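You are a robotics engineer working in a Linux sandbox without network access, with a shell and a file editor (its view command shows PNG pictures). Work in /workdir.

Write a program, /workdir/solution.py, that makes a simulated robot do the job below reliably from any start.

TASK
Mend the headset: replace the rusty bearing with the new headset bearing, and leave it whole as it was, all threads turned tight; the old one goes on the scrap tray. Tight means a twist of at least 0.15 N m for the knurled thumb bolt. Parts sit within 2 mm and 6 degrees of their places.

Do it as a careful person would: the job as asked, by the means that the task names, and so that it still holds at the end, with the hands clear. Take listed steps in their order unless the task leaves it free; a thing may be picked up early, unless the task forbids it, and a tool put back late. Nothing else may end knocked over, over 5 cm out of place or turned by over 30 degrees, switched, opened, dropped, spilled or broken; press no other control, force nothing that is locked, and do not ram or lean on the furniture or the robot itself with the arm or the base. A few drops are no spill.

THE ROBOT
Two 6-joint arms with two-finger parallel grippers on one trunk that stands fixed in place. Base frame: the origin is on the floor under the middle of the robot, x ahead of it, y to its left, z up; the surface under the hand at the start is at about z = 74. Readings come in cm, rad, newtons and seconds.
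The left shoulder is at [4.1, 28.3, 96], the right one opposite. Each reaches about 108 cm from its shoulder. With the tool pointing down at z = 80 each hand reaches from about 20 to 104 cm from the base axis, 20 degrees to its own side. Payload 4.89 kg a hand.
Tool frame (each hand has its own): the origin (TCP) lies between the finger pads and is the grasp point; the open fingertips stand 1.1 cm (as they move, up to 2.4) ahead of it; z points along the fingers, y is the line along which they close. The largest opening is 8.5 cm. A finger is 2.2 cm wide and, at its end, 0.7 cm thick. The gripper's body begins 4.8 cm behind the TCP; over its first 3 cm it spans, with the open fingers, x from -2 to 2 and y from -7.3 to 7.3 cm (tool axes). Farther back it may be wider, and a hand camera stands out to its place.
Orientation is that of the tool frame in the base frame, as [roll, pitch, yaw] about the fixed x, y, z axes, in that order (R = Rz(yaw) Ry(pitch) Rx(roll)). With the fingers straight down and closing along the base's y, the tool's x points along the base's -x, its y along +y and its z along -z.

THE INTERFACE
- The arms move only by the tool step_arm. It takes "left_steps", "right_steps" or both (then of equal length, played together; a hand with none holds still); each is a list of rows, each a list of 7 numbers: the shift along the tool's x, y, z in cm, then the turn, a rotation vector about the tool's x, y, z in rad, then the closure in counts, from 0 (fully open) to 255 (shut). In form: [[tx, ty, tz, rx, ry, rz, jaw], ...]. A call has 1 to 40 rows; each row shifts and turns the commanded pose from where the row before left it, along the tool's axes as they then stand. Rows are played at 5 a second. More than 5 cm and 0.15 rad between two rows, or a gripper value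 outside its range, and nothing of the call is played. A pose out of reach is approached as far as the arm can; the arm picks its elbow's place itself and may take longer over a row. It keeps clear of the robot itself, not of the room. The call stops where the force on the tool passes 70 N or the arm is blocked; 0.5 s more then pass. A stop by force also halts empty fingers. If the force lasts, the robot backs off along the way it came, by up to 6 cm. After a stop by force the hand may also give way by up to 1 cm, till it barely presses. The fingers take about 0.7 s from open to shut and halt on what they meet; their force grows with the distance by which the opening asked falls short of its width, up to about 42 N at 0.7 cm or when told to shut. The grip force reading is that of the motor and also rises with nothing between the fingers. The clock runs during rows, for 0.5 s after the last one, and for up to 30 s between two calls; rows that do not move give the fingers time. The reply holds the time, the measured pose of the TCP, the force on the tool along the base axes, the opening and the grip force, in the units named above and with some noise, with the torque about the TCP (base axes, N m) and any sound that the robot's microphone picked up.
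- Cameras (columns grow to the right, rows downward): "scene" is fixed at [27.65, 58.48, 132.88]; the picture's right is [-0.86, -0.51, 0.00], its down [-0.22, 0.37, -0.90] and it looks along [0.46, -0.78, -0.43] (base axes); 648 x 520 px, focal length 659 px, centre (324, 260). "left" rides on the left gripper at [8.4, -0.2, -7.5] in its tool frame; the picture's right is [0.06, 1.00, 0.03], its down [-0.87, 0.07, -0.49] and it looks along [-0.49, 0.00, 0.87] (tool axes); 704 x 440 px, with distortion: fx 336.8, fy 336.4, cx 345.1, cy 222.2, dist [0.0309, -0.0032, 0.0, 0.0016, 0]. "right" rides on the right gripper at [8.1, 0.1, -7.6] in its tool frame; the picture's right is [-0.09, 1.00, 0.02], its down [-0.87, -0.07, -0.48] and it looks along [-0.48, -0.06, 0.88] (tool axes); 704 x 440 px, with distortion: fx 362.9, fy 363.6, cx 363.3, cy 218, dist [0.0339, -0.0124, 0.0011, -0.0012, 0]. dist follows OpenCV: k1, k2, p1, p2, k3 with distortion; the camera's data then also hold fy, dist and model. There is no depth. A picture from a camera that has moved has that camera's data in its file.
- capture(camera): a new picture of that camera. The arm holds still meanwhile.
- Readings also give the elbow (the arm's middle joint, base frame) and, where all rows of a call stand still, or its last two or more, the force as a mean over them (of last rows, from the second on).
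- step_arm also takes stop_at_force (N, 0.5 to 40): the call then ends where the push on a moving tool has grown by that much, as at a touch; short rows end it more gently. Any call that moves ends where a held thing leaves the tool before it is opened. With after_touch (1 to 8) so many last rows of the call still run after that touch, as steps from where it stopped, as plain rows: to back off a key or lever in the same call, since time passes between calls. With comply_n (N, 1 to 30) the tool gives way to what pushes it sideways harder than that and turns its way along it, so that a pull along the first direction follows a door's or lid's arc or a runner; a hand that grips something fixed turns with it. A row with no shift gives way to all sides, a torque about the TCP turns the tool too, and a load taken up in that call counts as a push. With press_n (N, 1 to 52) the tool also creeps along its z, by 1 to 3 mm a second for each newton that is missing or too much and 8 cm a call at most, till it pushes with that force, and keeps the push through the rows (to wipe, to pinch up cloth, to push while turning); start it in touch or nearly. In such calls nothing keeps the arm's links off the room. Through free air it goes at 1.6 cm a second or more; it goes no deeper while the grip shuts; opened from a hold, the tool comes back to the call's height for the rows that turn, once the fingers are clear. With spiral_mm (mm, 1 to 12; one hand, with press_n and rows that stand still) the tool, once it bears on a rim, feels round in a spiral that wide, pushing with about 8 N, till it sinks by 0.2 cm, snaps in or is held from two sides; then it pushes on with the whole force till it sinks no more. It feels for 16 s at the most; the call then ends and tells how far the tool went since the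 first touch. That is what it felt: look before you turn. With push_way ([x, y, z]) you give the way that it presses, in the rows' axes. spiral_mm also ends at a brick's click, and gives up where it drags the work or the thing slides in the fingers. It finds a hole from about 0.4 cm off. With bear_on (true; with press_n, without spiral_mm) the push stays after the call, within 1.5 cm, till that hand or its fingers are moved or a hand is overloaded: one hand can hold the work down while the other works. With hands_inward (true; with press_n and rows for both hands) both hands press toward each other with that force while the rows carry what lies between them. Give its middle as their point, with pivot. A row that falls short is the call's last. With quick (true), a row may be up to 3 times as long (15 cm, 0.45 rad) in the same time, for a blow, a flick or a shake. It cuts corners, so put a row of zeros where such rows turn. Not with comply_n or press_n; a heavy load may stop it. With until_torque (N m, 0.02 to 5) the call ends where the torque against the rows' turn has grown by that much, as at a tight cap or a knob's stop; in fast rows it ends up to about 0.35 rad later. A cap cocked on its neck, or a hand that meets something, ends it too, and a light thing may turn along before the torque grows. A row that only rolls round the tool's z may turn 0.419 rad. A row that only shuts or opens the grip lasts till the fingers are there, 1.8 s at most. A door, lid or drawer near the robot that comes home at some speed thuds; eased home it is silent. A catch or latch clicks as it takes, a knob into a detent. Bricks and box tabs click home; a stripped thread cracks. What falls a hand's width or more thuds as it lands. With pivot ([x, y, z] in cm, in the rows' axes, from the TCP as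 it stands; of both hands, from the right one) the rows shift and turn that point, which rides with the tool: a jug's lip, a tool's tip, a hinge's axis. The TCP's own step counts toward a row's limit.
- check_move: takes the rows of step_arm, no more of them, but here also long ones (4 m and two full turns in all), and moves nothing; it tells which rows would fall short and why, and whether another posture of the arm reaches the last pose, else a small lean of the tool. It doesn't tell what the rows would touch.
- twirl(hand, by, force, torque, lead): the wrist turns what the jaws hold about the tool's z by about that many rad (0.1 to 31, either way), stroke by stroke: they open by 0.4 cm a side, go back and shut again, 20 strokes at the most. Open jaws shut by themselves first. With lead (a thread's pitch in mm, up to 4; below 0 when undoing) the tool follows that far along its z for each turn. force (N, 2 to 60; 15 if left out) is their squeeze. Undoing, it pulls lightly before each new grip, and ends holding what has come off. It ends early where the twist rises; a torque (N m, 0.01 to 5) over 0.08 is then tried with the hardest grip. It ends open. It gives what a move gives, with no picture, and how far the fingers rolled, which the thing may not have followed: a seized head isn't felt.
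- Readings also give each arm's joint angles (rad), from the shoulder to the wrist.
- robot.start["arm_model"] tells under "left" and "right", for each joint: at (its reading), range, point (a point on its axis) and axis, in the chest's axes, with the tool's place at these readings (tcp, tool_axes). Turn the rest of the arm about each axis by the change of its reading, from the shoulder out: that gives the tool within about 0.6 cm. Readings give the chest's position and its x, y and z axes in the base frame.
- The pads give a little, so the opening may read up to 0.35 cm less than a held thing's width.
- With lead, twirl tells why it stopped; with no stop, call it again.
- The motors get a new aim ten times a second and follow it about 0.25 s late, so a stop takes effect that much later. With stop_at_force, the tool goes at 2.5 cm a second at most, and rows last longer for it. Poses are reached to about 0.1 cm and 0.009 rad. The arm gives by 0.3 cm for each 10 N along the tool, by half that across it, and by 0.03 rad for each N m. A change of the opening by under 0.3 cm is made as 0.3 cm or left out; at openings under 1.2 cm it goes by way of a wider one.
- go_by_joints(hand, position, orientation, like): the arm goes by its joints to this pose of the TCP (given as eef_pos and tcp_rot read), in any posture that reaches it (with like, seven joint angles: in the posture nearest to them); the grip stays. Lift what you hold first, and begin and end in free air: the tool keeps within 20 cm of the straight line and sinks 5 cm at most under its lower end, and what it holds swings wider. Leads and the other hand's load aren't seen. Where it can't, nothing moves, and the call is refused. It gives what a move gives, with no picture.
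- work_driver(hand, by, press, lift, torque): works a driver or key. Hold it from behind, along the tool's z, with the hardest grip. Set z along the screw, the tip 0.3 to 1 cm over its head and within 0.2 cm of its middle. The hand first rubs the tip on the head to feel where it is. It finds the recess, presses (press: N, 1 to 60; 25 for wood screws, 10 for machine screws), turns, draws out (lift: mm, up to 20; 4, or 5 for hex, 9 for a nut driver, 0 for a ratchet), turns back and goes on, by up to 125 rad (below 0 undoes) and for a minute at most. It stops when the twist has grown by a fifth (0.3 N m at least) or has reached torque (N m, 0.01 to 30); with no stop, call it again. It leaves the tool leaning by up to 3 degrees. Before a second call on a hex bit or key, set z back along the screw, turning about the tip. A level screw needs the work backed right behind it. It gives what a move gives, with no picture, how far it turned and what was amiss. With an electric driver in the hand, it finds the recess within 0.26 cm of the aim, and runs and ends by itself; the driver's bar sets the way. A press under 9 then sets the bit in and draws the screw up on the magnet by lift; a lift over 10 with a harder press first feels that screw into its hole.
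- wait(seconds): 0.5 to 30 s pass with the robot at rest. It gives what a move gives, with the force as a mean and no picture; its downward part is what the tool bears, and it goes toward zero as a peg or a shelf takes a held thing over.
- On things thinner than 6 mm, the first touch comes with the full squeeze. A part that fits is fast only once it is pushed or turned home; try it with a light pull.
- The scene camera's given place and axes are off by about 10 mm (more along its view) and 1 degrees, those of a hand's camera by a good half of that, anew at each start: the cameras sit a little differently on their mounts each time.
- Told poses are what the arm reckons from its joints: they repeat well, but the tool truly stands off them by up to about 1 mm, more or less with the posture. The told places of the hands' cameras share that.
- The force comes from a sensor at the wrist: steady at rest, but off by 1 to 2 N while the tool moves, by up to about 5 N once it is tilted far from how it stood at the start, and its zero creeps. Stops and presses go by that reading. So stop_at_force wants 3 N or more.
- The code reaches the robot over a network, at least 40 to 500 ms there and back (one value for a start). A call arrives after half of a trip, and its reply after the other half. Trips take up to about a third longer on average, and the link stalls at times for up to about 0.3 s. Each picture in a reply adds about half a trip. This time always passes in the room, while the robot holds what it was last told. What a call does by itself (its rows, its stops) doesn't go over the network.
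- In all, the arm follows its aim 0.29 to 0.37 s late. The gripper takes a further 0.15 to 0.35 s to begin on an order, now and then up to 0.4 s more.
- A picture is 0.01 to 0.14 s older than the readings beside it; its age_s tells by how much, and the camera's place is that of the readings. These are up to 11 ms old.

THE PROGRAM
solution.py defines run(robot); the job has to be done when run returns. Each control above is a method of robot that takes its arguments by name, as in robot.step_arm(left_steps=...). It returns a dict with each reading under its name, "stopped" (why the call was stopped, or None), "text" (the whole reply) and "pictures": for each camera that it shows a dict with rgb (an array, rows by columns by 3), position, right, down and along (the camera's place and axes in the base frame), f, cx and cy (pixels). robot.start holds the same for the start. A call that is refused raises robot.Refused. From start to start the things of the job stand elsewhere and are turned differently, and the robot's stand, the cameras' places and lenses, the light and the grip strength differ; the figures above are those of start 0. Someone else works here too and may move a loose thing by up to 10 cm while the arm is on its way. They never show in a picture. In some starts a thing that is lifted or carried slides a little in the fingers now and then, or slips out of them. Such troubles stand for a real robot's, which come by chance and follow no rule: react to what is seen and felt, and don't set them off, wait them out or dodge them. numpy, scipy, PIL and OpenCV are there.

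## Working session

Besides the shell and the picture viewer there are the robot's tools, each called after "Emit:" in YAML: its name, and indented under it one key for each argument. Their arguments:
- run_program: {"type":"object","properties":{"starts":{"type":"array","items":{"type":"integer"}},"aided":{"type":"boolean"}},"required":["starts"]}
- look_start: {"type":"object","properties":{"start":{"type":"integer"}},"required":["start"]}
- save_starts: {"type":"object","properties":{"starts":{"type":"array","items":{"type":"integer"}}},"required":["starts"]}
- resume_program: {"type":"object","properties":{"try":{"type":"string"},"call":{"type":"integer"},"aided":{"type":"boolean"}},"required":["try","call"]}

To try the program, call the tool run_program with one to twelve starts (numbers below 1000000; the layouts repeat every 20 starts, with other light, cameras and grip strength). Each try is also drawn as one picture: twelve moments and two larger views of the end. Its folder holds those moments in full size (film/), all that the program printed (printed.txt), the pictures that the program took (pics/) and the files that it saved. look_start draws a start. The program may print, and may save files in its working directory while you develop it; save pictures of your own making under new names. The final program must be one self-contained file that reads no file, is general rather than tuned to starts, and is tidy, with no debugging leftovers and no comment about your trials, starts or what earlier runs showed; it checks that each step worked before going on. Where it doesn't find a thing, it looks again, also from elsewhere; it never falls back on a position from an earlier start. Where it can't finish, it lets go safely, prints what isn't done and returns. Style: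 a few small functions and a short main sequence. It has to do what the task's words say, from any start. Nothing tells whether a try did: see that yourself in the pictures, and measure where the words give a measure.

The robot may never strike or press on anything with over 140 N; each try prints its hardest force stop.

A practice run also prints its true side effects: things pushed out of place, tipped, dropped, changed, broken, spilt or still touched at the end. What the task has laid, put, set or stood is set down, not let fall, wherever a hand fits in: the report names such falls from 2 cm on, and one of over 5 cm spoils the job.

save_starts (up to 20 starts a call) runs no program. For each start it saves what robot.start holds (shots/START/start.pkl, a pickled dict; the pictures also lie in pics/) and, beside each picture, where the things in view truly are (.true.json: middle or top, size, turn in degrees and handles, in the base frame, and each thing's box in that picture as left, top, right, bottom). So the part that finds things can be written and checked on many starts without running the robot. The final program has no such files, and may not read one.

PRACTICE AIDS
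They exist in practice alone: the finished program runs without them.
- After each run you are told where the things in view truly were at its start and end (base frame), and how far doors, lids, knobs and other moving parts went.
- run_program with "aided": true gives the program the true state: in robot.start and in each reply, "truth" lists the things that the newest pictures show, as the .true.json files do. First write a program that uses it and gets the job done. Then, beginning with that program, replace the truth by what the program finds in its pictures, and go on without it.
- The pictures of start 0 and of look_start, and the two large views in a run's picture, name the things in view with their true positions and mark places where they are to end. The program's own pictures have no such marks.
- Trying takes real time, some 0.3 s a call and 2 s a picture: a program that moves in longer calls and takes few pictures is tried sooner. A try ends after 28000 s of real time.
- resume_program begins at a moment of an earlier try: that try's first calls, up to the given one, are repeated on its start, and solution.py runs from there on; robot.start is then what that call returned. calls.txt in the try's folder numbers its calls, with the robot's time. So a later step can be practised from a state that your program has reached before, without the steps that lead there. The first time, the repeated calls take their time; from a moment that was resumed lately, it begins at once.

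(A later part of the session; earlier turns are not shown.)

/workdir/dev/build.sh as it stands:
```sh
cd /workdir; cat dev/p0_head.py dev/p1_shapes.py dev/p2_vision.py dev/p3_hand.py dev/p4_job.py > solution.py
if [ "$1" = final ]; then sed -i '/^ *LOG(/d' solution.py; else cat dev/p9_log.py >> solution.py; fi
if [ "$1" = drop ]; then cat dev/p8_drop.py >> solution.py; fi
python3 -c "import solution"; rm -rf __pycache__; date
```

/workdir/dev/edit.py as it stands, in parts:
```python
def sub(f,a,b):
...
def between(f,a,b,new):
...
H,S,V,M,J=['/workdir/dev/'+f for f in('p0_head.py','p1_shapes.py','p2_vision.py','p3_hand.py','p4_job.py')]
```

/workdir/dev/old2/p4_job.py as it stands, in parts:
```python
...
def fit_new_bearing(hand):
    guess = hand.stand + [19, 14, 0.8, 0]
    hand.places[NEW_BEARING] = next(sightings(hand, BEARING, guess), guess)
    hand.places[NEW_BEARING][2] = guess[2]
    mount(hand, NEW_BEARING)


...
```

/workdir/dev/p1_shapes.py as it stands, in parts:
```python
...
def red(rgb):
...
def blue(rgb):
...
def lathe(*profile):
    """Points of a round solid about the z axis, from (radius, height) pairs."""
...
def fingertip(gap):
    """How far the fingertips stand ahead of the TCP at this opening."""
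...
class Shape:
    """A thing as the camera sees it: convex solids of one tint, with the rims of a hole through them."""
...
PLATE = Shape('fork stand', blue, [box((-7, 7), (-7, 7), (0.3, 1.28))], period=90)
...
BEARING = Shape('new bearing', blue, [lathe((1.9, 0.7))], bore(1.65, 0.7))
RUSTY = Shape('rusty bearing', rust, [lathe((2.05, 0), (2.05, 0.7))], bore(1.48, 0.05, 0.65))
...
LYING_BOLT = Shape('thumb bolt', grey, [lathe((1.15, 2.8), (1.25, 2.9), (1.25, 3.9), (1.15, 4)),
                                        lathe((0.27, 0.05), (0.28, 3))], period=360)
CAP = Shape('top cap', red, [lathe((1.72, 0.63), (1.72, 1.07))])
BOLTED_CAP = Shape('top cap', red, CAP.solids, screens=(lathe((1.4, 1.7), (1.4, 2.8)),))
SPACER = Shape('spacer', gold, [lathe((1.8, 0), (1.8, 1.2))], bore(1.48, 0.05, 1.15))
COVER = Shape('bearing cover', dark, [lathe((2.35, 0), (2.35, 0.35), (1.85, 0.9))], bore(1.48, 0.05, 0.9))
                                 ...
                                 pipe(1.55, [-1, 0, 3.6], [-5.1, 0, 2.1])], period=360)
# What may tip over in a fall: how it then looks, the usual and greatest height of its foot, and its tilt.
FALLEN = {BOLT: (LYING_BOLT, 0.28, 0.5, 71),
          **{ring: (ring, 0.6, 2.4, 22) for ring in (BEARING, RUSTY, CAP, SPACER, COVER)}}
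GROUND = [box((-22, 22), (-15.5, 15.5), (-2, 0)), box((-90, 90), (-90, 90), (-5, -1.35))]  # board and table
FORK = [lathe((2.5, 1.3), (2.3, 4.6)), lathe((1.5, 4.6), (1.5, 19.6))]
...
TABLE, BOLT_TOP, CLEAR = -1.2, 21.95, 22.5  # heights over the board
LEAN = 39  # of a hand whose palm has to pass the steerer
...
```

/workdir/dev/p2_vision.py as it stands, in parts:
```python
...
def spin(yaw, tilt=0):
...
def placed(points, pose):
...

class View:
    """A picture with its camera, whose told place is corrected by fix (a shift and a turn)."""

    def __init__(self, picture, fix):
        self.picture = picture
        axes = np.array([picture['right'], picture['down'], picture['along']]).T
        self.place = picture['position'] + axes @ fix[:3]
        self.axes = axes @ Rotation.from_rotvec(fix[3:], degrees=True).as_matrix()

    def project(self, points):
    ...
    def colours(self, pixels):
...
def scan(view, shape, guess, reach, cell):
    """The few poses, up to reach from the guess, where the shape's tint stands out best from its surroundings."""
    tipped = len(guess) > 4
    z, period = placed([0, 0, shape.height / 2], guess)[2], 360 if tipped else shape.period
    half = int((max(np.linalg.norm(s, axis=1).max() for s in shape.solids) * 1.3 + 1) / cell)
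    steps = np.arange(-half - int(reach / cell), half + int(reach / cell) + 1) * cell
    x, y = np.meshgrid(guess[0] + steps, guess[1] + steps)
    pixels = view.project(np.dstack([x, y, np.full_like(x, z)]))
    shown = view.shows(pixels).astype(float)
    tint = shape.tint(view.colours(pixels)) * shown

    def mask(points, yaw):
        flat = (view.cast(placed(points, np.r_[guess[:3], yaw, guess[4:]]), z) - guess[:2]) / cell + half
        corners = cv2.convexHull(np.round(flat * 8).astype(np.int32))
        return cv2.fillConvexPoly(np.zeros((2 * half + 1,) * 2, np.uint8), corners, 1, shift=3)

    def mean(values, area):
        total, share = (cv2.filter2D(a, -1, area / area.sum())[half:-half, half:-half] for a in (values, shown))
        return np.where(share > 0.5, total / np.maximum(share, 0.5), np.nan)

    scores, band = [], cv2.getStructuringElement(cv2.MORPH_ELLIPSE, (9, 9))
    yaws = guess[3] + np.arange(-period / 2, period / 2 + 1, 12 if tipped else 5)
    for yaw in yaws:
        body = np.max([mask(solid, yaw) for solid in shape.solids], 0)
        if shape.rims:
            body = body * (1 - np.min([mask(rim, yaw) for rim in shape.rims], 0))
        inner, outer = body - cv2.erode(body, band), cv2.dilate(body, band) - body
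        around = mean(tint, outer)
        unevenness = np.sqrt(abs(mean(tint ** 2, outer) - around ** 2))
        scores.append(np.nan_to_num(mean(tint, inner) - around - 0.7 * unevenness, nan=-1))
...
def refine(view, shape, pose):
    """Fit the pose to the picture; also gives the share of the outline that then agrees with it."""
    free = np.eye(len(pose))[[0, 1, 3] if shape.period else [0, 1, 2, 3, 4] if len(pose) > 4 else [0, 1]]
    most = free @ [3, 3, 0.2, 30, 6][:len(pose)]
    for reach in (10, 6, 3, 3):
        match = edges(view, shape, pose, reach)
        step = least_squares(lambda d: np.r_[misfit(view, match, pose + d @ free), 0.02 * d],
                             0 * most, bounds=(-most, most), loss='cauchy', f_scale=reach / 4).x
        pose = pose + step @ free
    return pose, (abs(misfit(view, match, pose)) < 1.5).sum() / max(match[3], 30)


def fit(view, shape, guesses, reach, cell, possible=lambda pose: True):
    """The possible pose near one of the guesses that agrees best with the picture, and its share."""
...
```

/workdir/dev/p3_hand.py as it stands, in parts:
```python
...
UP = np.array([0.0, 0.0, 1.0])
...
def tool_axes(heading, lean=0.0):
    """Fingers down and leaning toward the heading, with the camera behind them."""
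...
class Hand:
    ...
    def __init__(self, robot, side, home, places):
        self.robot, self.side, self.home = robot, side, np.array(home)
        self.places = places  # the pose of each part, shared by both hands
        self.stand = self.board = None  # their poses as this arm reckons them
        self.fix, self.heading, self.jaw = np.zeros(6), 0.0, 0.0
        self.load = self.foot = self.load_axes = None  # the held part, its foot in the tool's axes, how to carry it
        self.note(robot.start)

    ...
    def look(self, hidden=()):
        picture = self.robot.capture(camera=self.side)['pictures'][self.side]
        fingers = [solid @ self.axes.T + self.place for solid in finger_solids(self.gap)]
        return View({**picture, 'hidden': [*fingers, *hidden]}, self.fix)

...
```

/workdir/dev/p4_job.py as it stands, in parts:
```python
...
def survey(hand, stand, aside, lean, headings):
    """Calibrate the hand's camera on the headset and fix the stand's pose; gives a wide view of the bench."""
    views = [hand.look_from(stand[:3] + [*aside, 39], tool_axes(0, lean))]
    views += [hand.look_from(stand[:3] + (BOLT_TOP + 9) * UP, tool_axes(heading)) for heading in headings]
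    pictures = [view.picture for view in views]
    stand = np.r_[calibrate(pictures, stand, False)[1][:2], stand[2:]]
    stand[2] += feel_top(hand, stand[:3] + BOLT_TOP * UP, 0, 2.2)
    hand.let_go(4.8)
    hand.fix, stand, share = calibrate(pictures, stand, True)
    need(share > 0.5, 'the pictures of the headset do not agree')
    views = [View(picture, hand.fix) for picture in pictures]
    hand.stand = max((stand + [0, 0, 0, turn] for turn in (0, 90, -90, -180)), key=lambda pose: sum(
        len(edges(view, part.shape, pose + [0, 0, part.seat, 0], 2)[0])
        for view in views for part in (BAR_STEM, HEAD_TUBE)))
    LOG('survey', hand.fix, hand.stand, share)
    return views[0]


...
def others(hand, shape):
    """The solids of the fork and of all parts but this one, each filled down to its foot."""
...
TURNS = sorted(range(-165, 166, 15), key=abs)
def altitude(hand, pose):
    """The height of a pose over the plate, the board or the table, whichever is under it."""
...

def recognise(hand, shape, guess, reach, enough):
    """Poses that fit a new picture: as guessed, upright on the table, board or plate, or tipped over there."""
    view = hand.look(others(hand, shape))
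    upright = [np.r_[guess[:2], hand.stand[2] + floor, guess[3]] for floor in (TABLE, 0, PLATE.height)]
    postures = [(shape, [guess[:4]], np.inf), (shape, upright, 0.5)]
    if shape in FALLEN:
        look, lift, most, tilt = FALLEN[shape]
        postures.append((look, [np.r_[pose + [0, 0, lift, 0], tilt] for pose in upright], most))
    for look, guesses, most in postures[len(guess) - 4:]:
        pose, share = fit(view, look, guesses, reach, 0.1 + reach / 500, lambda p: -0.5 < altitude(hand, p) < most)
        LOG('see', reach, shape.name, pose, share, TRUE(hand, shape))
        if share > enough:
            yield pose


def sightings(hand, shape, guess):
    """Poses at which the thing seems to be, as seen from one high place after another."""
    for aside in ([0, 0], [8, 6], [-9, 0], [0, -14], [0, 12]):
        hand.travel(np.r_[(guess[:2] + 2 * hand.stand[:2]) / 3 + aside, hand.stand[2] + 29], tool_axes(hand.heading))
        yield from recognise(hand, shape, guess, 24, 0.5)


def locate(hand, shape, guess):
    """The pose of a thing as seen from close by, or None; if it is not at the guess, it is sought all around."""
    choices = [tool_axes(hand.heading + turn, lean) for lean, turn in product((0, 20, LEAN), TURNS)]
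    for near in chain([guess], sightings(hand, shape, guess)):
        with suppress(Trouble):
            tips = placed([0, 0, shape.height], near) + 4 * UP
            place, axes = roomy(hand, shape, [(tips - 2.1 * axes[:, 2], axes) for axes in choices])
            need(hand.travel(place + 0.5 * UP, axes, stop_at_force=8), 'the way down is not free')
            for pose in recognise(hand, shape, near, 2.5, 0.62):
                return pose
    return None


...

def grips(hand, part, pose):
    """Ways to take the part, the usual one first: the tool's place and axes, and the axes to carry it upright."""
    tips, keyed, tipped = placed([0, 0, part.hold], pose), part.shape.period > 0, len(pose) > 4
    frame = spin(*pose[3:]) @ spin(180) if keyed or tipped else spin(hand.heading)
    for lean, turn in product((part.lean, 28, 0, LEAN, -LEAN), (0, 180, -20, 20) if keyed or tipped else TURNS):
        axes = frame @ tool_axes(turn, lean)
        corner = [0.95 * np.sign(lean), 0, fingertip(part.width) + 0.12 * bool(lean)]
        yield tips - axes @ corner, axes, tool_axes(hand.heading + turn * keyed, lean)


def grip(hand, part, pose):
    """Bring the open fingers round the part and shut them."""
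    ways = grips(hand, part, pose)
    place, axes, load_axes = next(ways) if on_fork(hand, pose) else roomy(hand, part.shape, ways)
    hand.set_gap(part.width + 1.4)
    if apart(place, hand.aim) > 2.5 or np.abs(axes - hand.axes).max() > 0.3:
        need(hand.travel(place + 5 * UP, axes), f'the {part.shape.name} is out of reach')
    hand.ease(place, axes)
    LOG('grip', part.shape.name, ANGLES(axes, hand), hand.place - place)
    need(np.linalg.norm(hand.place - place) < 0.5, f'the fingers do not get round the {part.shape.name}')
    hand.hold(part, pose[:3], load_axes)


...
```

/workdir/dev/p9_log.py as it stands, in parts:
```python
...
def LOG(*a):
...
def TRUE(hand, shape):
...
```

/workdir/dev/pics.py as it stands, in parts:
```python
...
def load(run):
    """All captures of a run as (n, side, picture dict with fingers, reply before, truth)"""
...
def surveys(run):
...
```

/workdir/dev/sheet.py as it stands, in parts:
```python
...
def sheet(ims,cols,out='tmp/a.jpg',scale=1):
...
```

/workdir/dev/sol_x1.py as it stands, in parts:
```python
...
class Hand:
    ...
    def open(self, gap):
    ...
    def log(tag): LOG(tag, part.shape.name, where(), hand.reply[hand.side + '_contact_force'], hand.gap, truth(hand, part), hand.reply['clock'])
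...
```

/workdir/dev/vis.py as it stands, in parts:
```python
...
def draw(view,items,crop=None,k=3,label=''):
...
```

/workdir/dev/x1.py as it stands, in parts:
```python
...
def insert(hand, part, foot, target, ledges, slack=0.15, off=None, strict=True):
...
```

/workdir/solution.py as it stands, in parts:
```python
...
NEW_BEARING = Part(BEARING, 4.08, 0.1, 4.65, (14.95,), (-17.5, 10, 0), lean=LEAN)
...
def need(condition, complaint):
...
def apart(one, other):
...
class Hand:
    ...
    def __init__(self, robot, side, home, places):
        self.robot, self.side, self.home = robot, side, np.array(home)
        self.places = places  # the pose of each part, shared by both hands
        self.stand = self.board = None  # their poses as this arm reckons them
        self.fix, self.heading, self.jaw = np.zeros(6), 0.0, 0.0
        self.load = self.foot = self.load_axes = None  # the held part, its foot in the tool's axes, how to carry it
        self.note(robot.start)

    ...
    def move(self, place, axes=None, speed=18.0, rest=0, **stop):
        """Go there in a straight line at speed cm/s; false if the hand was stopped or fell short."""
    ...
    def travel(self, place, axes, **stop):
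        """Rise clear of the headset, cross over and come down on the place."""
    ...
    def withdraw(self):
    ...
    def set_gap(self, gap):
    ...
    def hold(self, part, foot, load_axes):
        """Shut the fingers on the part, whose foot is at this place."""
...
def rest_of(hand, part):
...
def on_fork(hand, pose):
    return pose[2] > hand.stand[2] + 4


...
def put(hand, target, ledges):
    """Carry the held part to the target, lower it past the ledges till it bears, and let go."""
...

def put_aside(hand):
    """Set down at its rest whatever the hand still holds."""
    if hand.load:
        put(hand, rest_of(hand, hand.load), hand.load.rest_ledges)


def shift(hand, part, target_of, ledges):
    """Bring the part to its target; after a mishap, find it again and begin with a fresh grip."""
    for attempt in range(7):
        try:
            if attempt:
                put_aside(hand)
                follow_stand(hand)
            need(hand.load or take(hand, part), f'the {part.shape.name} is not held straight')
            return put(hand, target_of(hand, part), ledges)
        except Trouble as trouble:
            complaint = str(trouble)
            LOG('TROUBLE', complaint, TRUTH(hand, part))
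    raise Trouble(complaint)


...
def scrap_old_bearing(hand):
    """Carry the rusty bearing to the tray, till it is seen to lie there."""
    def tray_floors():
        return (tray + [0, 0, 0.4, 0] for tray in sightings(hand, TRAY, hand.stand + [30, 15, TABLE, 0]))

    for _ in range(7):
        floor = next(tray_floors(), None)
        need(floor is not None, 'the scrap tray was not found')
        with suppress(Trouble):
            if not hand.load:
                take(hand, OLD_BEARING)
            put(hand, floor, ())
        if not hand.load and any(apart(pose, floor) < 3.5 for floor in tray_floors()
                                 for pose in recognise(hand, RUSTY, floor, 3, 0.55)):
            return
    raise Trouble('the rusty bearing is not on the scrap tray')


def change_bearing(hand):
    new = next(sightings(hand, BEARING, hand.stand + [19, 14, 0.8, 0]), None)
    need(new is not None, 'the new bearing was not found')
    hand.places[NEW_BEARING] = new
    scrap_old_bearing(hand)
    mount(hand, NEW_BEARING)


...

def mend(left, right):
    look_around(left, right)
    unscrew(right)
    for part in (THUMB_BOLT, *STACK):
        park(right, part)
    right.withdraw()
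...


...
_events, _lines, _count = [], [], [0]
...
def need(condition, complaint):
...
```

```bash
cd /workdir && cp -r dev/p?_*.py dev/old2/ && cp solution.py dev/sol_016.py; grep -h " see " runs/015*/log.txt | cut -c1-110 | head; echo; grep -h " see 3 " runs/016*/log.txt | awk '{print $NF}' | tr '\n' ' '; echo; for n in "new bearing" "scrap tray"; do grep -h " see 24 $n" runs/016*/log.txt | awk '{print $NF}' | tr '\n' ' '; echo; done; for n in "new bearing" "thumb" "top cap" stem spacer "bearing cover" "head tube"; do echo -n "$n: "; grep -h " see 2.50 $n" runs/016_start12[0-46-9]/log.txt runs/016_start131/log.txt| awk '{print $NF}' | tr '\n' ' '; echo; done; grep "tube top\|down head" runs/016_start12[0-46-9]/log.txt | cut -c15-17,27-90 | awk '{printf "%s | ", $0}'; cat dev/edit.py
```

```text
4 see 2.50 thumb bolt [ 70.17 -22.    74.7  -90.99] 0.00 T[52.2,-20.5,75.7] y-125 t71
4 see 2.50 thumb bolt [ 68.39 -21.59  73.5  -90.99] 0.00 T[52.2,-20.5,75.7] y-125 t71
4 see 2.50 thumb bolt [ 71.51 -25.69  74.98 -89.03  71.  ] 0.16 T[52.2,-20.5,75.7] y-125 t71
7 see 24 thumb bolt [ 54.54 -20.85  74.7  -90.99] 0.79 T[52.2,-20.5,75.7] y-125 t71
11 see 2.50 thumb bolt [ 54.1  -21.98  74.7  -90.99] 0.25 T[52.2,-20.5,75.7] y-125 t71
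11 see 2.50 thumb bolt [ 54.1  -21.98  74.7  -90.99] 0.25 T[52.2,-20.5,75.7] y-125 t71
11 see 2.50 thumb bolt [  56.44  -19.41   74.98 -155.2    71.  ] 0.47 T[52.2,-20.5,75.7] y-125 t71
11 see 24 thumb bolt [ 54.54 -20.85  74.7  -90.99] 0.79 T[52.2,-20.5,75.7] y-125 t71
16 see 2.50 thumb bolt [ 54.1  -21.98  74.7  -90.99] 0.25 T[52.2,-20.5,75.7] y-125 t71
16 see 2.50 thumb bolt [ 54.1  -21.98  74.7  -90.99] 0.25 T[52.2,-20.5,75.7] y-125 t71

0.85 0.62 0.60 0.75 0.42 0.58 0.79 0.88 0.86 0.94 0.88 0.11 0.11 0.33 0.12 0.12 0.41 0.18 0.19 0.20 0.20 0.20 0.20 0.22 0.24 0.73 0.77 0.76 0.84 0.68 0.43 0.45 0.63 
0.74 0.62 0.69 0.59 0.74 0.64 0.60 0.59 0.76 0.71 0.72 
0.70 0.62 0.19 0.19 0.80 0.30 0.30 0.82 0.82 0.32 0.32 0.38 0.38 0.94 0.84 0.83 0.86 0.85 0.73 0.79 0.80 0.84 0.84 0.85 0.85 0.84 0.65 0.61 0.68 0.68 0.91 0.87 0.71 0.66 0.86 0.86 
new bearing: 1.00 1.00 1.00 1.00 1.00 1.00 1.00 1.00 1.00 1.00 
thumb: 0.90 0.88 0.92 0.90 0.92 0.94 0.98 0.88 0.88 0.88 
top cap: 0.96 1.00 0.95 1.00 0.92 1.00 1.00 0.94 1.00 0.98 
stem: 0.77 0.85 0.85 0.80 0.76 0.86 0.84 0.79 0.73 0.84 
spacer: 0.91 0.93 0.92 0.45 0.99 0.90 0.94 0.93 0.95 0.96 0.92 0.96 0.92 
bearing cover: 0.93 0.96 0.00 0.00 0.00 0.97 0.98 0.85 0.96 0.97 0.95 0.89 0.96 0.95 
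head tube: 0.86 0.81 0.71 0.72 0.81 0.91 0.84 0.94 0.89 0.95 
120146 down head tube 0 [0.08 0.04 0.01]  | 120233 down head tube 0 [ 0.03 -0.01  0.41]  | 120238 tube top 0.44 3.52  | 120243 tube top 0.03 3.52  | 121146 down head tube 0 [0.03 0.07 0.05]  | 121240 down head tube 0 [-0.02  0.04  0.39]  | 121245 tube top 0.46 3.51  | 121250 tube top 0.06 3.59  | 122147 down head tube 0 [ 0.04 -0.03  0.02]  | 122236 down head tube 0 [-0.04 -0.21  0.3 ]  | 122241 tube top 0.43 3.52  | 122246 tube top 0.05 3.52  | 123146 down head tube 0 [ 0.05 -0.01  0.05]  | 123227 down head tube 0 [ 0.   -0.2  -0.02]  | 123232 tube top 0.06 3.52  | 124146 down head tube 0 [-0.    0.02  0.05]  | 124231 down head tube 0 [-0.07 -0.15  0.32]  | 124236 tube top 0.43 3.55  | 124241 tube top 0.06 3.59  | 126146 down head tube 0 [ 0.08 -0.02 -0.  ]  | 126229 down head tube 0 [-0.07 -0.11  0.33]  | 126234 tube top 0.41 3.55  | 126239 tube top 0.06 3.60  | 127146 down head tube 0 [0.04 0.06 0.08]  | 127230 down head tube 0 [-0.03 -0.03  0.42]  | 127235 tube top 0.48 3.52  | 127240 tube top 0.06 3.52  | 128146 down head tube 0 [-0.04  0.01  0.09]  | 128228 down head tube 0 [ 0.02 -0.03  0.41]  | 128233 tube top 0.44 3.53  | 128238 tube top 0.04 3.59  | 129146 down head tube 0 [-0.02  0.03  0.04]  | 129229 down head tube 0 [-0.03 -0.15  0.37]  | 129234 tube top 0.46 3.52  | 129239 tube top 0.09 3.61  | def sub(f,a,b):
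    s=open(f).read(); assert s.count(a)==1,(f,a,s.count(a)); open(f,'w').write(s.replace(a,b))
def between(f,a,b,new):
    s=open(f).read(); i=s.index(a); j=s.index(b,i); open(f,'w').write(s[:i]+new+s[j:])
H,S,V,M,J=['/workdir/dev/'+f for f in('p0_head.py','p1_shapes.py','p2_vision.py','p3_hand.py','p4_job.py')]
```

```bash
cd /workdir/dev && cat > e6.py <<'E'
from edit import *
between(S,"# What may tip over in a fall","GROUND =",'''# How a part may lie after a fall: its looks, the height of its foot and the play in that, and its tilt.
FALLEN = [(LYING_BOLT, 0.28, 0.5, 71), (UPENDED_BOLT, 4, 0.5, 180), (CAP, 1.07, 0.5, 180), (COVER, 0.9, 0.5, 180),
          *((ring, 0.7, 1.3, 22) for ring in (BEARING, RUSTY, CAP, SPACER, COVER))]
''')
sub(S,"CAP = Shape('top cap', red, [lathe","UPENDED_BOLT = Shape('thumb bolt', grey, [lathe((1.2, 2.8)), LYING_BOLT.solids[1]])\nCAP = Shape('top cap', red, [lathe")
sub(V,'''class View:''','''def upended(pose):
    return len(pose) > 4 and pose[4] == 180


def aslant(pose):
    return len(pose) > 4 and not upended(pose)


class View:''')
sub(V,'''    tipped = len(guess) > 4
    z, period = placed([0, 0, shape.height / 2], guess)[2], 360 if tipped else shape.period
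''','''    z, period = placed([0, 0, shape.height / 2], guess)[2], 360 if aslant(guess) else shape.period
''')
sub(V,"12 if tipped else 5","12 if aslant(guess) else 5")
sub(V,"if len(pose) > 4 else [0, 1]]","if aslant(pose) else [0, 1]]")
between(J,"def recognise(","def sightings(",'''def recognise(hand, shape, guess, reach, enough):
    """Poses that fit a new picture, the likeliest first: as guessed, or anyhow on the table, board or plate."""
    view, cell = hand.look(others(hand, shape)), 0.1 + reach / 500
    fits = [(*fit(view, shape, [guess], reach, cell), 0)]
    for look, lift, play, *tilt in [(shape, 0, 0.5), *FALLEN]:
        if look.name == shape.name:
            guesses = [np.r_[guess[:2], hand.stand[2] + z + lift, guess[3], tilt] for z in (TABLE, 0, PLATE.height)]
            pose, share = fit(view, look, guesses, reach + 2, cell, lambda p: abs(altitude(hand, p) - lift) < play)
            fits.append((pose, share, play / 5))  # the more play, the easier a fit by chance
    LOG('see', reach, shape.name, *(np.r_[pose, share] for pose, share, _ in fits), TRUE(hand, shape))
    return [pose for pose, share, _ in sorted(fits, key=lambda found: found[2] - found[1]) if share > enough]


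''')
sub(J,'''            tips = placed([0, 0, shape.height], near) + 4 * UP
''','''            near = np.r_[near[:2], guess[2:]]
            tips = near[:3] + (shape.height + 4) * UP
''')
between(J,"def grips(","def grip(",'''def grips(hand, part, pose):
    """Ways to take the part, the usual one first: the tool's place and axes, and the axes that hold it upright."""
    tips = placed([0, 0, part.shape.height - 0.07 if upended(pose) else part.hold], pose)
    keyed = part.shape.period > 0
    frame, turns = spin(hand.heading), TURNS
    if keyed or aslant(pose):
        frame, turns = spin(*pose[3:]) @ spin(180), (0, 180, -20, 20)
    for lean, turn in product((part.lean, 28, 0, LEAN, -LEAN), turns):
        axes = frame @ tool_axes(turn, lean)
        corner = [0.95 * np.sign(lean), 0, fingertip(part.width) + 0.12 * bool(lean)]
        yield tips - axes @ corner, axes, tool_axes(hand.heading + turn * keyed, lean + 180 * upended(pose))


''')
E
python3 e6.py; grep -n "places\[" p3_hand.py p4_job.py; cat t2.py | head -30
```

```text
p3_hand.py:55:        self.places[part] = np.r_[place[:2], self.stand[2] + height, self.stand[3]]
p4_job.py:123:    last = hand.places[part]
p4_job.py:126:    hand.places[part] = seat_of(hand, part) if pose is None else pose
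p4_job.py:127:    return hand.places[part]
p4_job.py:234:            hand.places[part] = target
p4_job.py:360:    hand.places[NEW_BEARING] = new
from pics import *
import dataclasses
caps=load('014_start102'); fix,stand=surveys('012_start102')[0]
for n,s,p,last,T in caps:
    if n in (11,21,33,57):
        v=View(p,fix); o=''
        for t in (grey,lambda c:2*grey(c),lambda c:3*grey(c),lambda c:2*grey(c)+dark(c)/3):
            pose,share=refine(v,dataclasses.replace(LYING_BOLT,tint=t),np.array([50.3,-20.5,74.98,0,71])); o+=f' | {pose[[0,1,3]]} {share:.2f}'
        print(n,o)
```

```bash
cd /workdir/dev && cat > e7.py <<'E'
from edit import *
sub(J,"    return pose[2] > hand.stand[2] + 4\n","    return pose[2] > hand.stand[2] + 4 and apart(pose, hand.stand) < 1.5\n")
sub(J,'''    last = hand.places[part]
    pose = None''','''    last = hand.places[part]
    if len(last) > 4:
        last = np.r_[last[:2], hand.stand[2:]]
    pose = None''')
between(J,"def put_aside(","def shift(",'''FACING = {'right': tool_axes(45, 90), 'left': tool_axes(225, 90) @ spin(-90)}


def hand_over(giver, taker):
    """Pass a part that is held by its underside to the other hand, which takes it by its top."""
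    part, foot = giver.load, np.r_[60, giver.stand[1:3] + [12, 36]]
    offer, axes = FACING[giver.side] @ tool_axes(giver.heading, 180).T @ giver.load_axes, FACING[taker.side]
    place = foot - (part.hold - 0.3 + fingertip(part.width)) * axes[:, 2]
    taker.set_gap(part.width + 1.4)
    need(giver.travel(foot - offer @ giver.foot, offer) and taker.travel(place - 9 * axes[:, 2], axes)
         and taker.move(place, axes, 2.5, 1, stop_at_force=8), 'the hands do not meet')
    taker.hold(part, foot, tool_axes(taker.heading))
    giver.set_gap(part.width + 1.4)
    giver.move(giver.aim + 8 * axes[:, 2])
    giver.withdraw()


def put_aside(hand):
    """Set down at its rest, the right way up, whatever the hand still holds."""
    if hand.load and hand.load_axes[2, 2] > 0:
        try:
            hand_over(hand, hand.other)
            put_aside(hand.other)
        finally:
            hand.other.withdraw()
    elif hand.load:
        put(hand, rest_of(hand, hand.load), hand.load.rest_ledges)


''')
sub(J,'''        if not hand.load and any(apart(pose, floor) < 3.5 for floor in tray_floors()
                                 for pose in recognise(hand, RUSTY, floor, 3, 0.55)):''',
'''        if not hand.load and any(apart(pose, floor) < 3.5 and not aslant(pose) for floor in tray_floors()
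                                 for pose in recognise(hand, RUSTY, floor, 3, 0.4)):''')
sub(J,'''    new = next(sightings(hand, BEARING, hand.stand + [19, 14, 0.8, 0]), None)
    need(new is not None, 'the new bearing was not found')
    hand.places[NEW_BEARING] = new
''','''    guess = hand.stand + [19, 14, 0.8, 0]
    new = next(sightings(hand, BEARING, guess), None)
    need(new is not None, 'the new bearing was not found')
    hand.places[NEW_BEARING] = np.r_[new[:2], guess[2:]]
''')
sub(J,'''    try:
        mend(left, right)''','''    left.other, right.other = right, left
    try:
        mend(left, right)''')
sub(M,'''        self.places = places  # the pose of each part, shared by both hands
''','''        self.places, self.other = places, None  # the pose of each part, and the other hand that shares them
''')
E
python3 e7.py; cd ..; bash dev/build.sh; cd dev; cat > t4.py <<'E'
"""offline: rerun recognise on the pictures of a run"""
import sys,re,time; sys.path.insert(0,'/workdir'); sys.dont_write_bytecode=True
from pics import load,surveys
import solution as s, numpy as np, types
def replay(run,keep=lambda n,reach,name:True,srv=None):
    caps={c[0]:c for c in load(run)}; S=surveys(srv or run); L=open(f'/workdir/runs/{run}/log.txt').read().split('\n')
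    v=lambda l:np.array([float(x) for x in re.search(r'\[(.*?)\]',l).group(1).split()])
    board=v([l for l in open(f'/workdir/runs/{srv or run}/log.txt') if ' board ' in l][-1]); done=set()
    shapes={x.name:x for x in(s.HOLDER,s.TRAY,s.BEARING,s.RUSTY,s.BOLT,s.CAP,s.SPACER,s.COVER,s.STEM,s.TUBE)}
    for l in L:
        m=re.match(r'(\d+) see ([\d.]+) ([a-z ]+) \[',l)
        if not m or int(m[1]) not in caps or int(m[1]) in done: continue
        n,reach,name=int(m[1]),float(m[2]),m[3]; done.add(n)
        if not keep(n,reach,name): continue
        _,side,p,last,T=caps[n]; fix,stand=S[side=='left']
        h=types.SimpleNamespace(stand=stand,board=board,places={})
        h.look=lambda hid,p=p,fix=fix: s.View({**p,'hidden':p['fingers']+hid},fix)
        s.TRUE=lambda *a:''; t=time.time()
        g=v(l)[:4]; out=s.recognise(h,shapes[name],g,reach,.62 if reach<3 else .4 if reach==3 else .5)
        yield n,reach,name,g,out,s._lines[-1],time.time()-t,h
if __name__=='__main__':
    for n,reach,name,g,out,line,t,h in replay('016_start130',lambda n,r,name:60<n<128): print(n,line[6:],out[:1],f'{t:.1f}')
E
python3 t4.py | sed 's/  */ /g; s/thumb bolt//; s/array//'
```

```text
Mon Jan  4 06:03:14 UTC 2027
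64 2.50  [ 75.34 -26.72 76.03 -73.9 0. ] [ 75.64 -22.75 76.03 -73.9 0.77] [ 77.11 -22.55 76.31 -231.68 71. 0.62] [ 71.28 -22.79 78.83 -73.9 180. 0. ] [([ 75.64, -22.75, 76.03, -73.9 ])] 2.0
67 24.00  [ 74.97 -20.19 76.03 -73.9 1. ] [ 74.97 -20.19 76.03 -73.9 1. ] [ 69.58 -9.57 77.59 -147.18 71. 0.65] [ 88.11 1.32 78.83 -73.9 180. 0.55] [([ 74.97, -20.19, 76.03, -73.9 ])] 8.8
71 2.50  [ 75.54 -22.3 76.03 -73.9 0.35] [ 75.54 -22.3 76.03 -73.9 0.35] [ 76.29 -26.2 76.31 -58.15 71. 0.2 ] [ 75.06 -19.84 80.03 -73.9 180. 0.67] [([ 75.06, -19.84, 80.03, -73.9 , 180. ])] 2.0
76 2.50  [ 75.52 -22.24 76.03 -73.9 0.38] [ 75.52 -22.24 76.03 -73.9 0.38] [ 75.86 -23.37 76.31 -257.31 71. 0.34] [ 75.67 -25.19 80.03 -73.9 180. 0.07] [] 2.1
83 24.00  [ 75.68 -19.68 76.03 -73.9 1. ] [ 75.68 -19.68 76.03 -73.9 1. ] [ 60.34 1.23 76.31 -81.48 71. 0.67] [ 60.44 -0.16 80.03 -73.9 180. 0.8 ] [([ 75.68, -19.68, 76.03, -73.9 ])] 9.0
87 2.50  [ 75.71 -22.19 76.03 -73.9 0.38] [ 75.71 -22.19 76.03 -73.9 0.38] [ 75.91 -19.61 76.31 -101.36 71. 0.17] [ 76.41 -24.46 78.83 -73.9 180. 0. ] [] 1.9
92 2.50  [ 75.68 -22.17 76.03 -73.9 0.33] [ 75.68 -22.17 76.03 -73.9 0.33] [ 75.9 -19.65 76.31 -99.4 71. 0.14] [ 76.35 -24.35 78.83 -73.9 180. 0. ] [] 2.0
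95 24.00  [ 74.16 -20.2 76.03 -73.9 0.98] [ 74.16 -20.2 76.03 -73.9 0.98] [ 67.75 -8.89 77.59 -72.61 71. 0.75] [ 69.96 -1.4 80.03 -73.9 180. 0.56] [([ 74.16, -20.2 , 76.03, -73.9 ])] 9.2
99 2.50  [ 75.33 -22.29 76.03 -73.9 0.33] [ 75.33 -22.29 76.03 -73.9 0.33] [ 75.76 -23.4 76.31 -257.71 71. 0.32] [ 75.64 -25.18 80.03 -73.9 180. 0.08] [] 2.0
104 2.50  [ 75.36 -22.29 76.03 -73.9 0.35] [ 75.36 -22.29 76.03 -73.9 0.35] [ 75.78 -23.41 76.31 -257.9 71. 0.36] [ 75.84 -25.22 80.03 -73.9 180. 0.07] [] 2.0
107 24.00  [ 74.95 -21.42 76.03 -73.9 0.94] [ 74.95 -21.42 76.03 -73.9 0.94] [ 67.1 -9.01 77.59 -61.51 71. 0.74] [ 87.34 -0.01 78.83 -73.9 180. 0.5 ] [([ 74.95, -21.42, 76.03, -73.9 ])] 8.9
111 2.50  [ 75.6 -21.42 76.03 -73.9 0.4 ] [ 75.6 -21.42 76.03 -73.9 0.4 ] [ 76.08 -19.72 76.31 -131.21 71. 0.22] [ 76.18 -24.63 78.83 -73.9 180. 0. ] [] 2.1
122 24.00  [ 75. -19.16 76.03 -73.9 0.83] [ 75. -19.16 76.03 -73.9 0.83] [ 68.36 -6.21 77.59 -58.43 71. 0.63] [ 73.43 -18.05 80.03 -73.9 180. 0.5 ] [([ 75. , -19.16, 76.03, -73.9 ])] 9.1
126 2.50  [ 73.14 -18.62 76.03 -73.9 0.15] [ 76. -21.89 76.03 -73.9 0.35] [ 71.37 -13.36 77.59 -147.02 71. 0.25] [ 73.54 -13.89 81.31 -73.9 180. 0.25] [] 2.0
```

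```bash
cd /workdir/dev && cat > t5.py <<'E'
from pics import *
import dataclasses
cases=[]
caps=load('014_start102'); fix,stand=surveys('012_start102')[0]
for n,s,p,last,T in caps:
    if n in (11,21,33,57): cases.append((View(p,fix),LYING_BOLT,np.array([50.3,-20.5,74.98,0,71])))
caps=load('016_start130'); fix,stand=surveys('016_start130')[0]
for n,s,p,last,T in caps:
    if n in (64,71,111,126): cases.append((View(p,fix),UPENDED_BOLT,np.array([75.06,-19.84,80.03,0,180])))
if __name__=='__main__':
  ims=[];ims2=[]
  for v,sh,pose in cases:
    ims.append(draw(v,[(sh,pose)],crop=110,k=1.6))
    b=blue(v.picture['rgb'].astype(float)); q=dict(v.picture); q['rgb']=cv2.applyColorMap(np.clip((b+.2)/.4*255,0,255).astype(np.uint8),cv2.COLORMAP_JET)[...,::-1]
    w=View(q,np.zeros(6)); w.place,w.axes=v.place,v.axes
    ims2.append(draw(w,[(sh,pose)],crop=110,k=1.6))
  sheet(ims+ims2,8,'/tmp/a.jpg')
E
python3 t5.py
```

```text
(no output)
```

View /tmp/a.jpg

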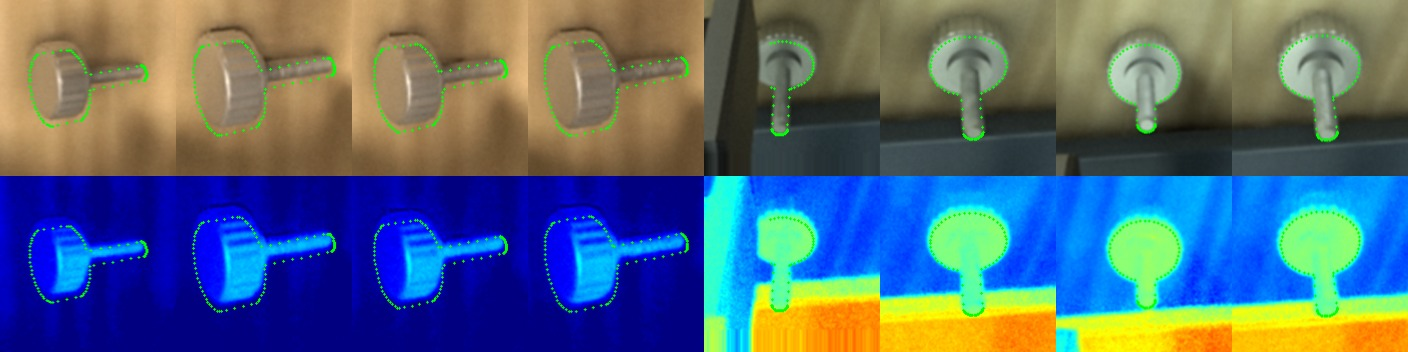

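```bash
cd /workdir/dev && cat > t6.py <<'E'
from pics import *
for run in ['012_start102']+[f'016_start{k}' for k in range(120,132)]:
    caps=load(run); S=surveys(run); o=run[-3:]; G={}
    for side in('right','left'):
        fix,stand=S[side=='left']; cs=[]
        for n,s,p,last,T in [c for c in caps if c[1]==side][(side=='right'):][:4]:
            v=View(p,fix); cs.append(v.colours(v.project(placed(lathe((0.7,BOLT_TOP)),stand))).mean(0))
        cs=np.array(cs); o+=f' | b{blue(cs)} r{red(cs).mean():.2f} {cs.max():.0f}'; G[side]=cs.mean()/cs.mean(0)
    for l in open(f'/workdir/runs/{run}/log.txt'):
        if ' see 3 ' in l and float(l.split(']')[1].split()[0])>.4:
            pose=np.array([float(x) for x in re.search(r'\[(.*?)\]',l).group(1).split()]); c=[c for c in caps if c[0]==int(l.split()[0])][0]
            v=View(c[2],S[1][0]); k=v.colours(v.project(placed(lathe((1.77,.7)),pose))).mean(0); t=v.colours(v.project(placed(lathe((.5,0)),pose))).mean(0)
            o+=f' rust {red(k):.2f} {red(k*G["left"]):.2f} tray {red(t*G["left"]):.2f}'; break
    print(o)
E
python3 t6.py
```

```text
102 | b[-0.07 -0.08 -0.07 -0.07] r0.03 199 | b[-0.02 -0.06 -0.02 -0.03] r0.01 251
120 | b[-0.03 -0.05 -0.03 -0.03] r0.04 204 | b[-0.02 -0.05  0.   -0.02] r0.01 255 rust 0.15 0.15 tray 0.41
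121 | b[-0.03 -0.03 -0.03 -0.03] r0.03 190 | b[-0.01 -0.04  0.   -0.02] r0.01 254 rust 0.33 0.32 tray 0.48
122 | b[-0.03 -0.05 -0.04 -0.04] r0.03 196 | b[-0.01 -0.05 -0.01 -0.03] r0.03 251 rust 0.20 0.17 tray 0.46
123 | b[-0.03 -0.03 -0.03 -0.03] r0.01 189 | b[ 0.   -0.05 -0.01 -0.02] r0.01 254 rust 0.14 0.13 tray 0.40
124 | b[-0.03 -0.05 -0.03 -0.03] r0.01 195 | b[-0.   -0.06 -0.   -0.03] r0.02 255 rust 0.19 0.17 tray 0.52
125 | b[-0.06 -0.08 -0.06 -0.06] r0.04 191 | b[-0.   -0.05 -0.   -0.03] r0.00 255 rust 0.40 0.40 tray 0.39
126 | b[-0.01 -0.02 -0.01 -0.01] r0.00 166 | b[0.   0.02 0.02 0.02] r-0.00 255 rust 0.13 0.13 tray 0.39
127 | b[-0.03 -0.04 -0.03 -0.03] r0.01 198 | b[0.   0.01 0.01 0.01] r0.00 254 rust 0.14 0.14 tray 0.41
128 | b[-0.02 -0.04 -0.02 -0.02] r0.02 184 | b[ 0.01 -0.01  0.01  0.  ] r-0.01 233 rust 0.16 0.17 tray 0.46
129 | b[-0.03 -0.05 -0.03 -0.03] r0.01 167 | b[ 0.   -0.02  0.01 -0.01] r-0.01 255 rust 0.13 0.14 tray 0.39
130 | b[ 0.01 -0.01  0.01  0.01] r-0.03 180 | b[0.   0.   0.02 0.01] r-0.00 255
131 | b[ 0.   -0.01  0.   -0.  ] r-0.00 165 | b[ 0.01 -0.    0.01  0.01] r-0.02 218 rust 0.19 0.21 tray 0.35
```

```bash
cd /workdir/dev && cat > e8.py <<'E'
from edit import *
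sub(M,"        self.fix, self.heading, self.jaw = np.zeros(6), 0.0, 0.0\n","        self.fix, self.balance = np.zeros(6), np.ones(3)  # corrections of the camera's place and colours\n        self.heading = self.jaw = 0.0\n")
sub(M,"View({**picture, 'hidden'","View({**picture, 'rgb': picture['rgb'] * self.balance, 'hidden'")
sub(J,"    LOG('survey'","    steel = views[0].colours(views[0].project(placed(lathe((0.7, BOLT_TOP)), stand))).mean(0)\n    hand.balance = hand.balance * steel.mean() / steel\n    LOG('balance', hand.balance)\n    LOG('survey'")
sub('t4.py',"        h.look=lambda hid,p=p,fix=fix: s.View({**p,","        h.look=lambda hid,p=p,fix=fix: s.View({**p,'rgb':p['rgb']*G[side],")
sub('t4.py',"    for l in L:\n","""    G={}
    for side in('right','left'):
        fix,stand=S[side=='left']; w=s.View([c for c in load(srv or run) if c[1]==side][side=='right'][2],fix)
        k=w.colours(w.project(s.placed(s.lathe((0.7,s.BOLT_TOP)),stand))).mean(0); G[side]=k.mean()/k
    for l in L:
""")
E
python3 e8.py; cd ..; bash dev/build.sh; cd dev; nproc; cat > t7.py <<'E'
from t4 import *
import cv2
from sheet import sheet
from vis import draw
ims=[]
for k in (120,121,122,123,124,126,127,128,129,131):
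    for n,reach,name,g,out,line,t,h in replay(f'016_start{k}',lambda n,r,name:r==3):
        print(k,n,re.sub(r'\s+',' ',line[22:]))
        v=h.look([]); v.picture['rgb']=np.clip(v.picture['rgb'],0,255).astype(np.uint8)
        ims.append(draw(v,[(s.RUSTY,out[0] if out else g)],crop=70,k=3,label=str(k)))
sheet(ims,5,'/tmp/a.jpg')
E
python3 t7.py
```

```text
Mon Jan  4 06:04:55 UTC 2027
2
120 174 ng [ 95.22 7.98 73.95 -114.2 0.83] [ 95.53 8.04 73.55 -114.2 0.8 ] [ 94.01 7.74 75.45 -290.53 4.02 0.86] 
121 178 ng [90.87 -9.78 74.73 2.7 0.46] [ 92.08 -13.07 74.33 2.7 0.18] [ 92.15 -12.88 74.63 -77.19 4.98 0.23] 
121 179 ng [89.63 -1.09 74.73 2.7 0.15] [88.36 -5.38 74.33 2.7 0.15] [ 94.52 -0.55 75.43 -76.02 16.31 0.11] 
121 186 ng [95.05 -6.49 74.73 2.11 0.88] [95.48 -6.54 74.33 2.11 0.88] [95.21 -6.53 74.58 76.63 0.48 0.89] 
122 175 ng [ 96.3 10. 74.17 -160.73 0.87] [ 96.62 10.13 73.77 -160.73 0.86] [ 95.76 9.76 74.87 -275.77 0.01 0.93] 
123 174 ng [ 79.76 16.1 74.42 -70.21 0.94] [ 79.94 16.32 74.02 -70.21 0.94] [ 79.8 16.16 74.32 -211.91 0.18 0.97] 
124 174 ng [ 85.91 4.03 73.93 -132.86 0.89] [ 86.27 4.11 73.53 -132.86 0.88] [ 85.28 3.9 74.63 -284.37 0.63 0.96] 
126 174 ng [ 91.35 11.93 75.24 -125.25 0.48] [ 91.91 12.67 74.84 -125.25 0.83] [ 90.87 12.16 75.94 -203.85 12.37 0.67] 
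127 174 ng [ 91.17 6.85 74.3 -41.84 0.77] [ 91.48 6.94 73.9 -41.84 0.76] [90.93 6.8 74.6 99.36 0.41 0.79] 
128 174 ng [ 89.26 10.66 74.67 -14.85 0.87] [ 89.55 10.72 74.27 -14.85 0.87] [ 88.78 10.51 75.37 -28.65 -0.81 0.9 ] 
129 174 ng [ 86.32 14.76 75.3 -136.61 0.76] [ 86.63 14.89 74.9 -136.61 0.75] [ 85.58 14.49 76.18 -237.55 5.24 0.71] 
131 190 ng [ 90.8 11.73 74.46 -64.08 0.44] [ 91.01 11.8 74.06 -64.08 0.49] [90.85 11.48 75.16 40.22 4.3 0.71] 
```

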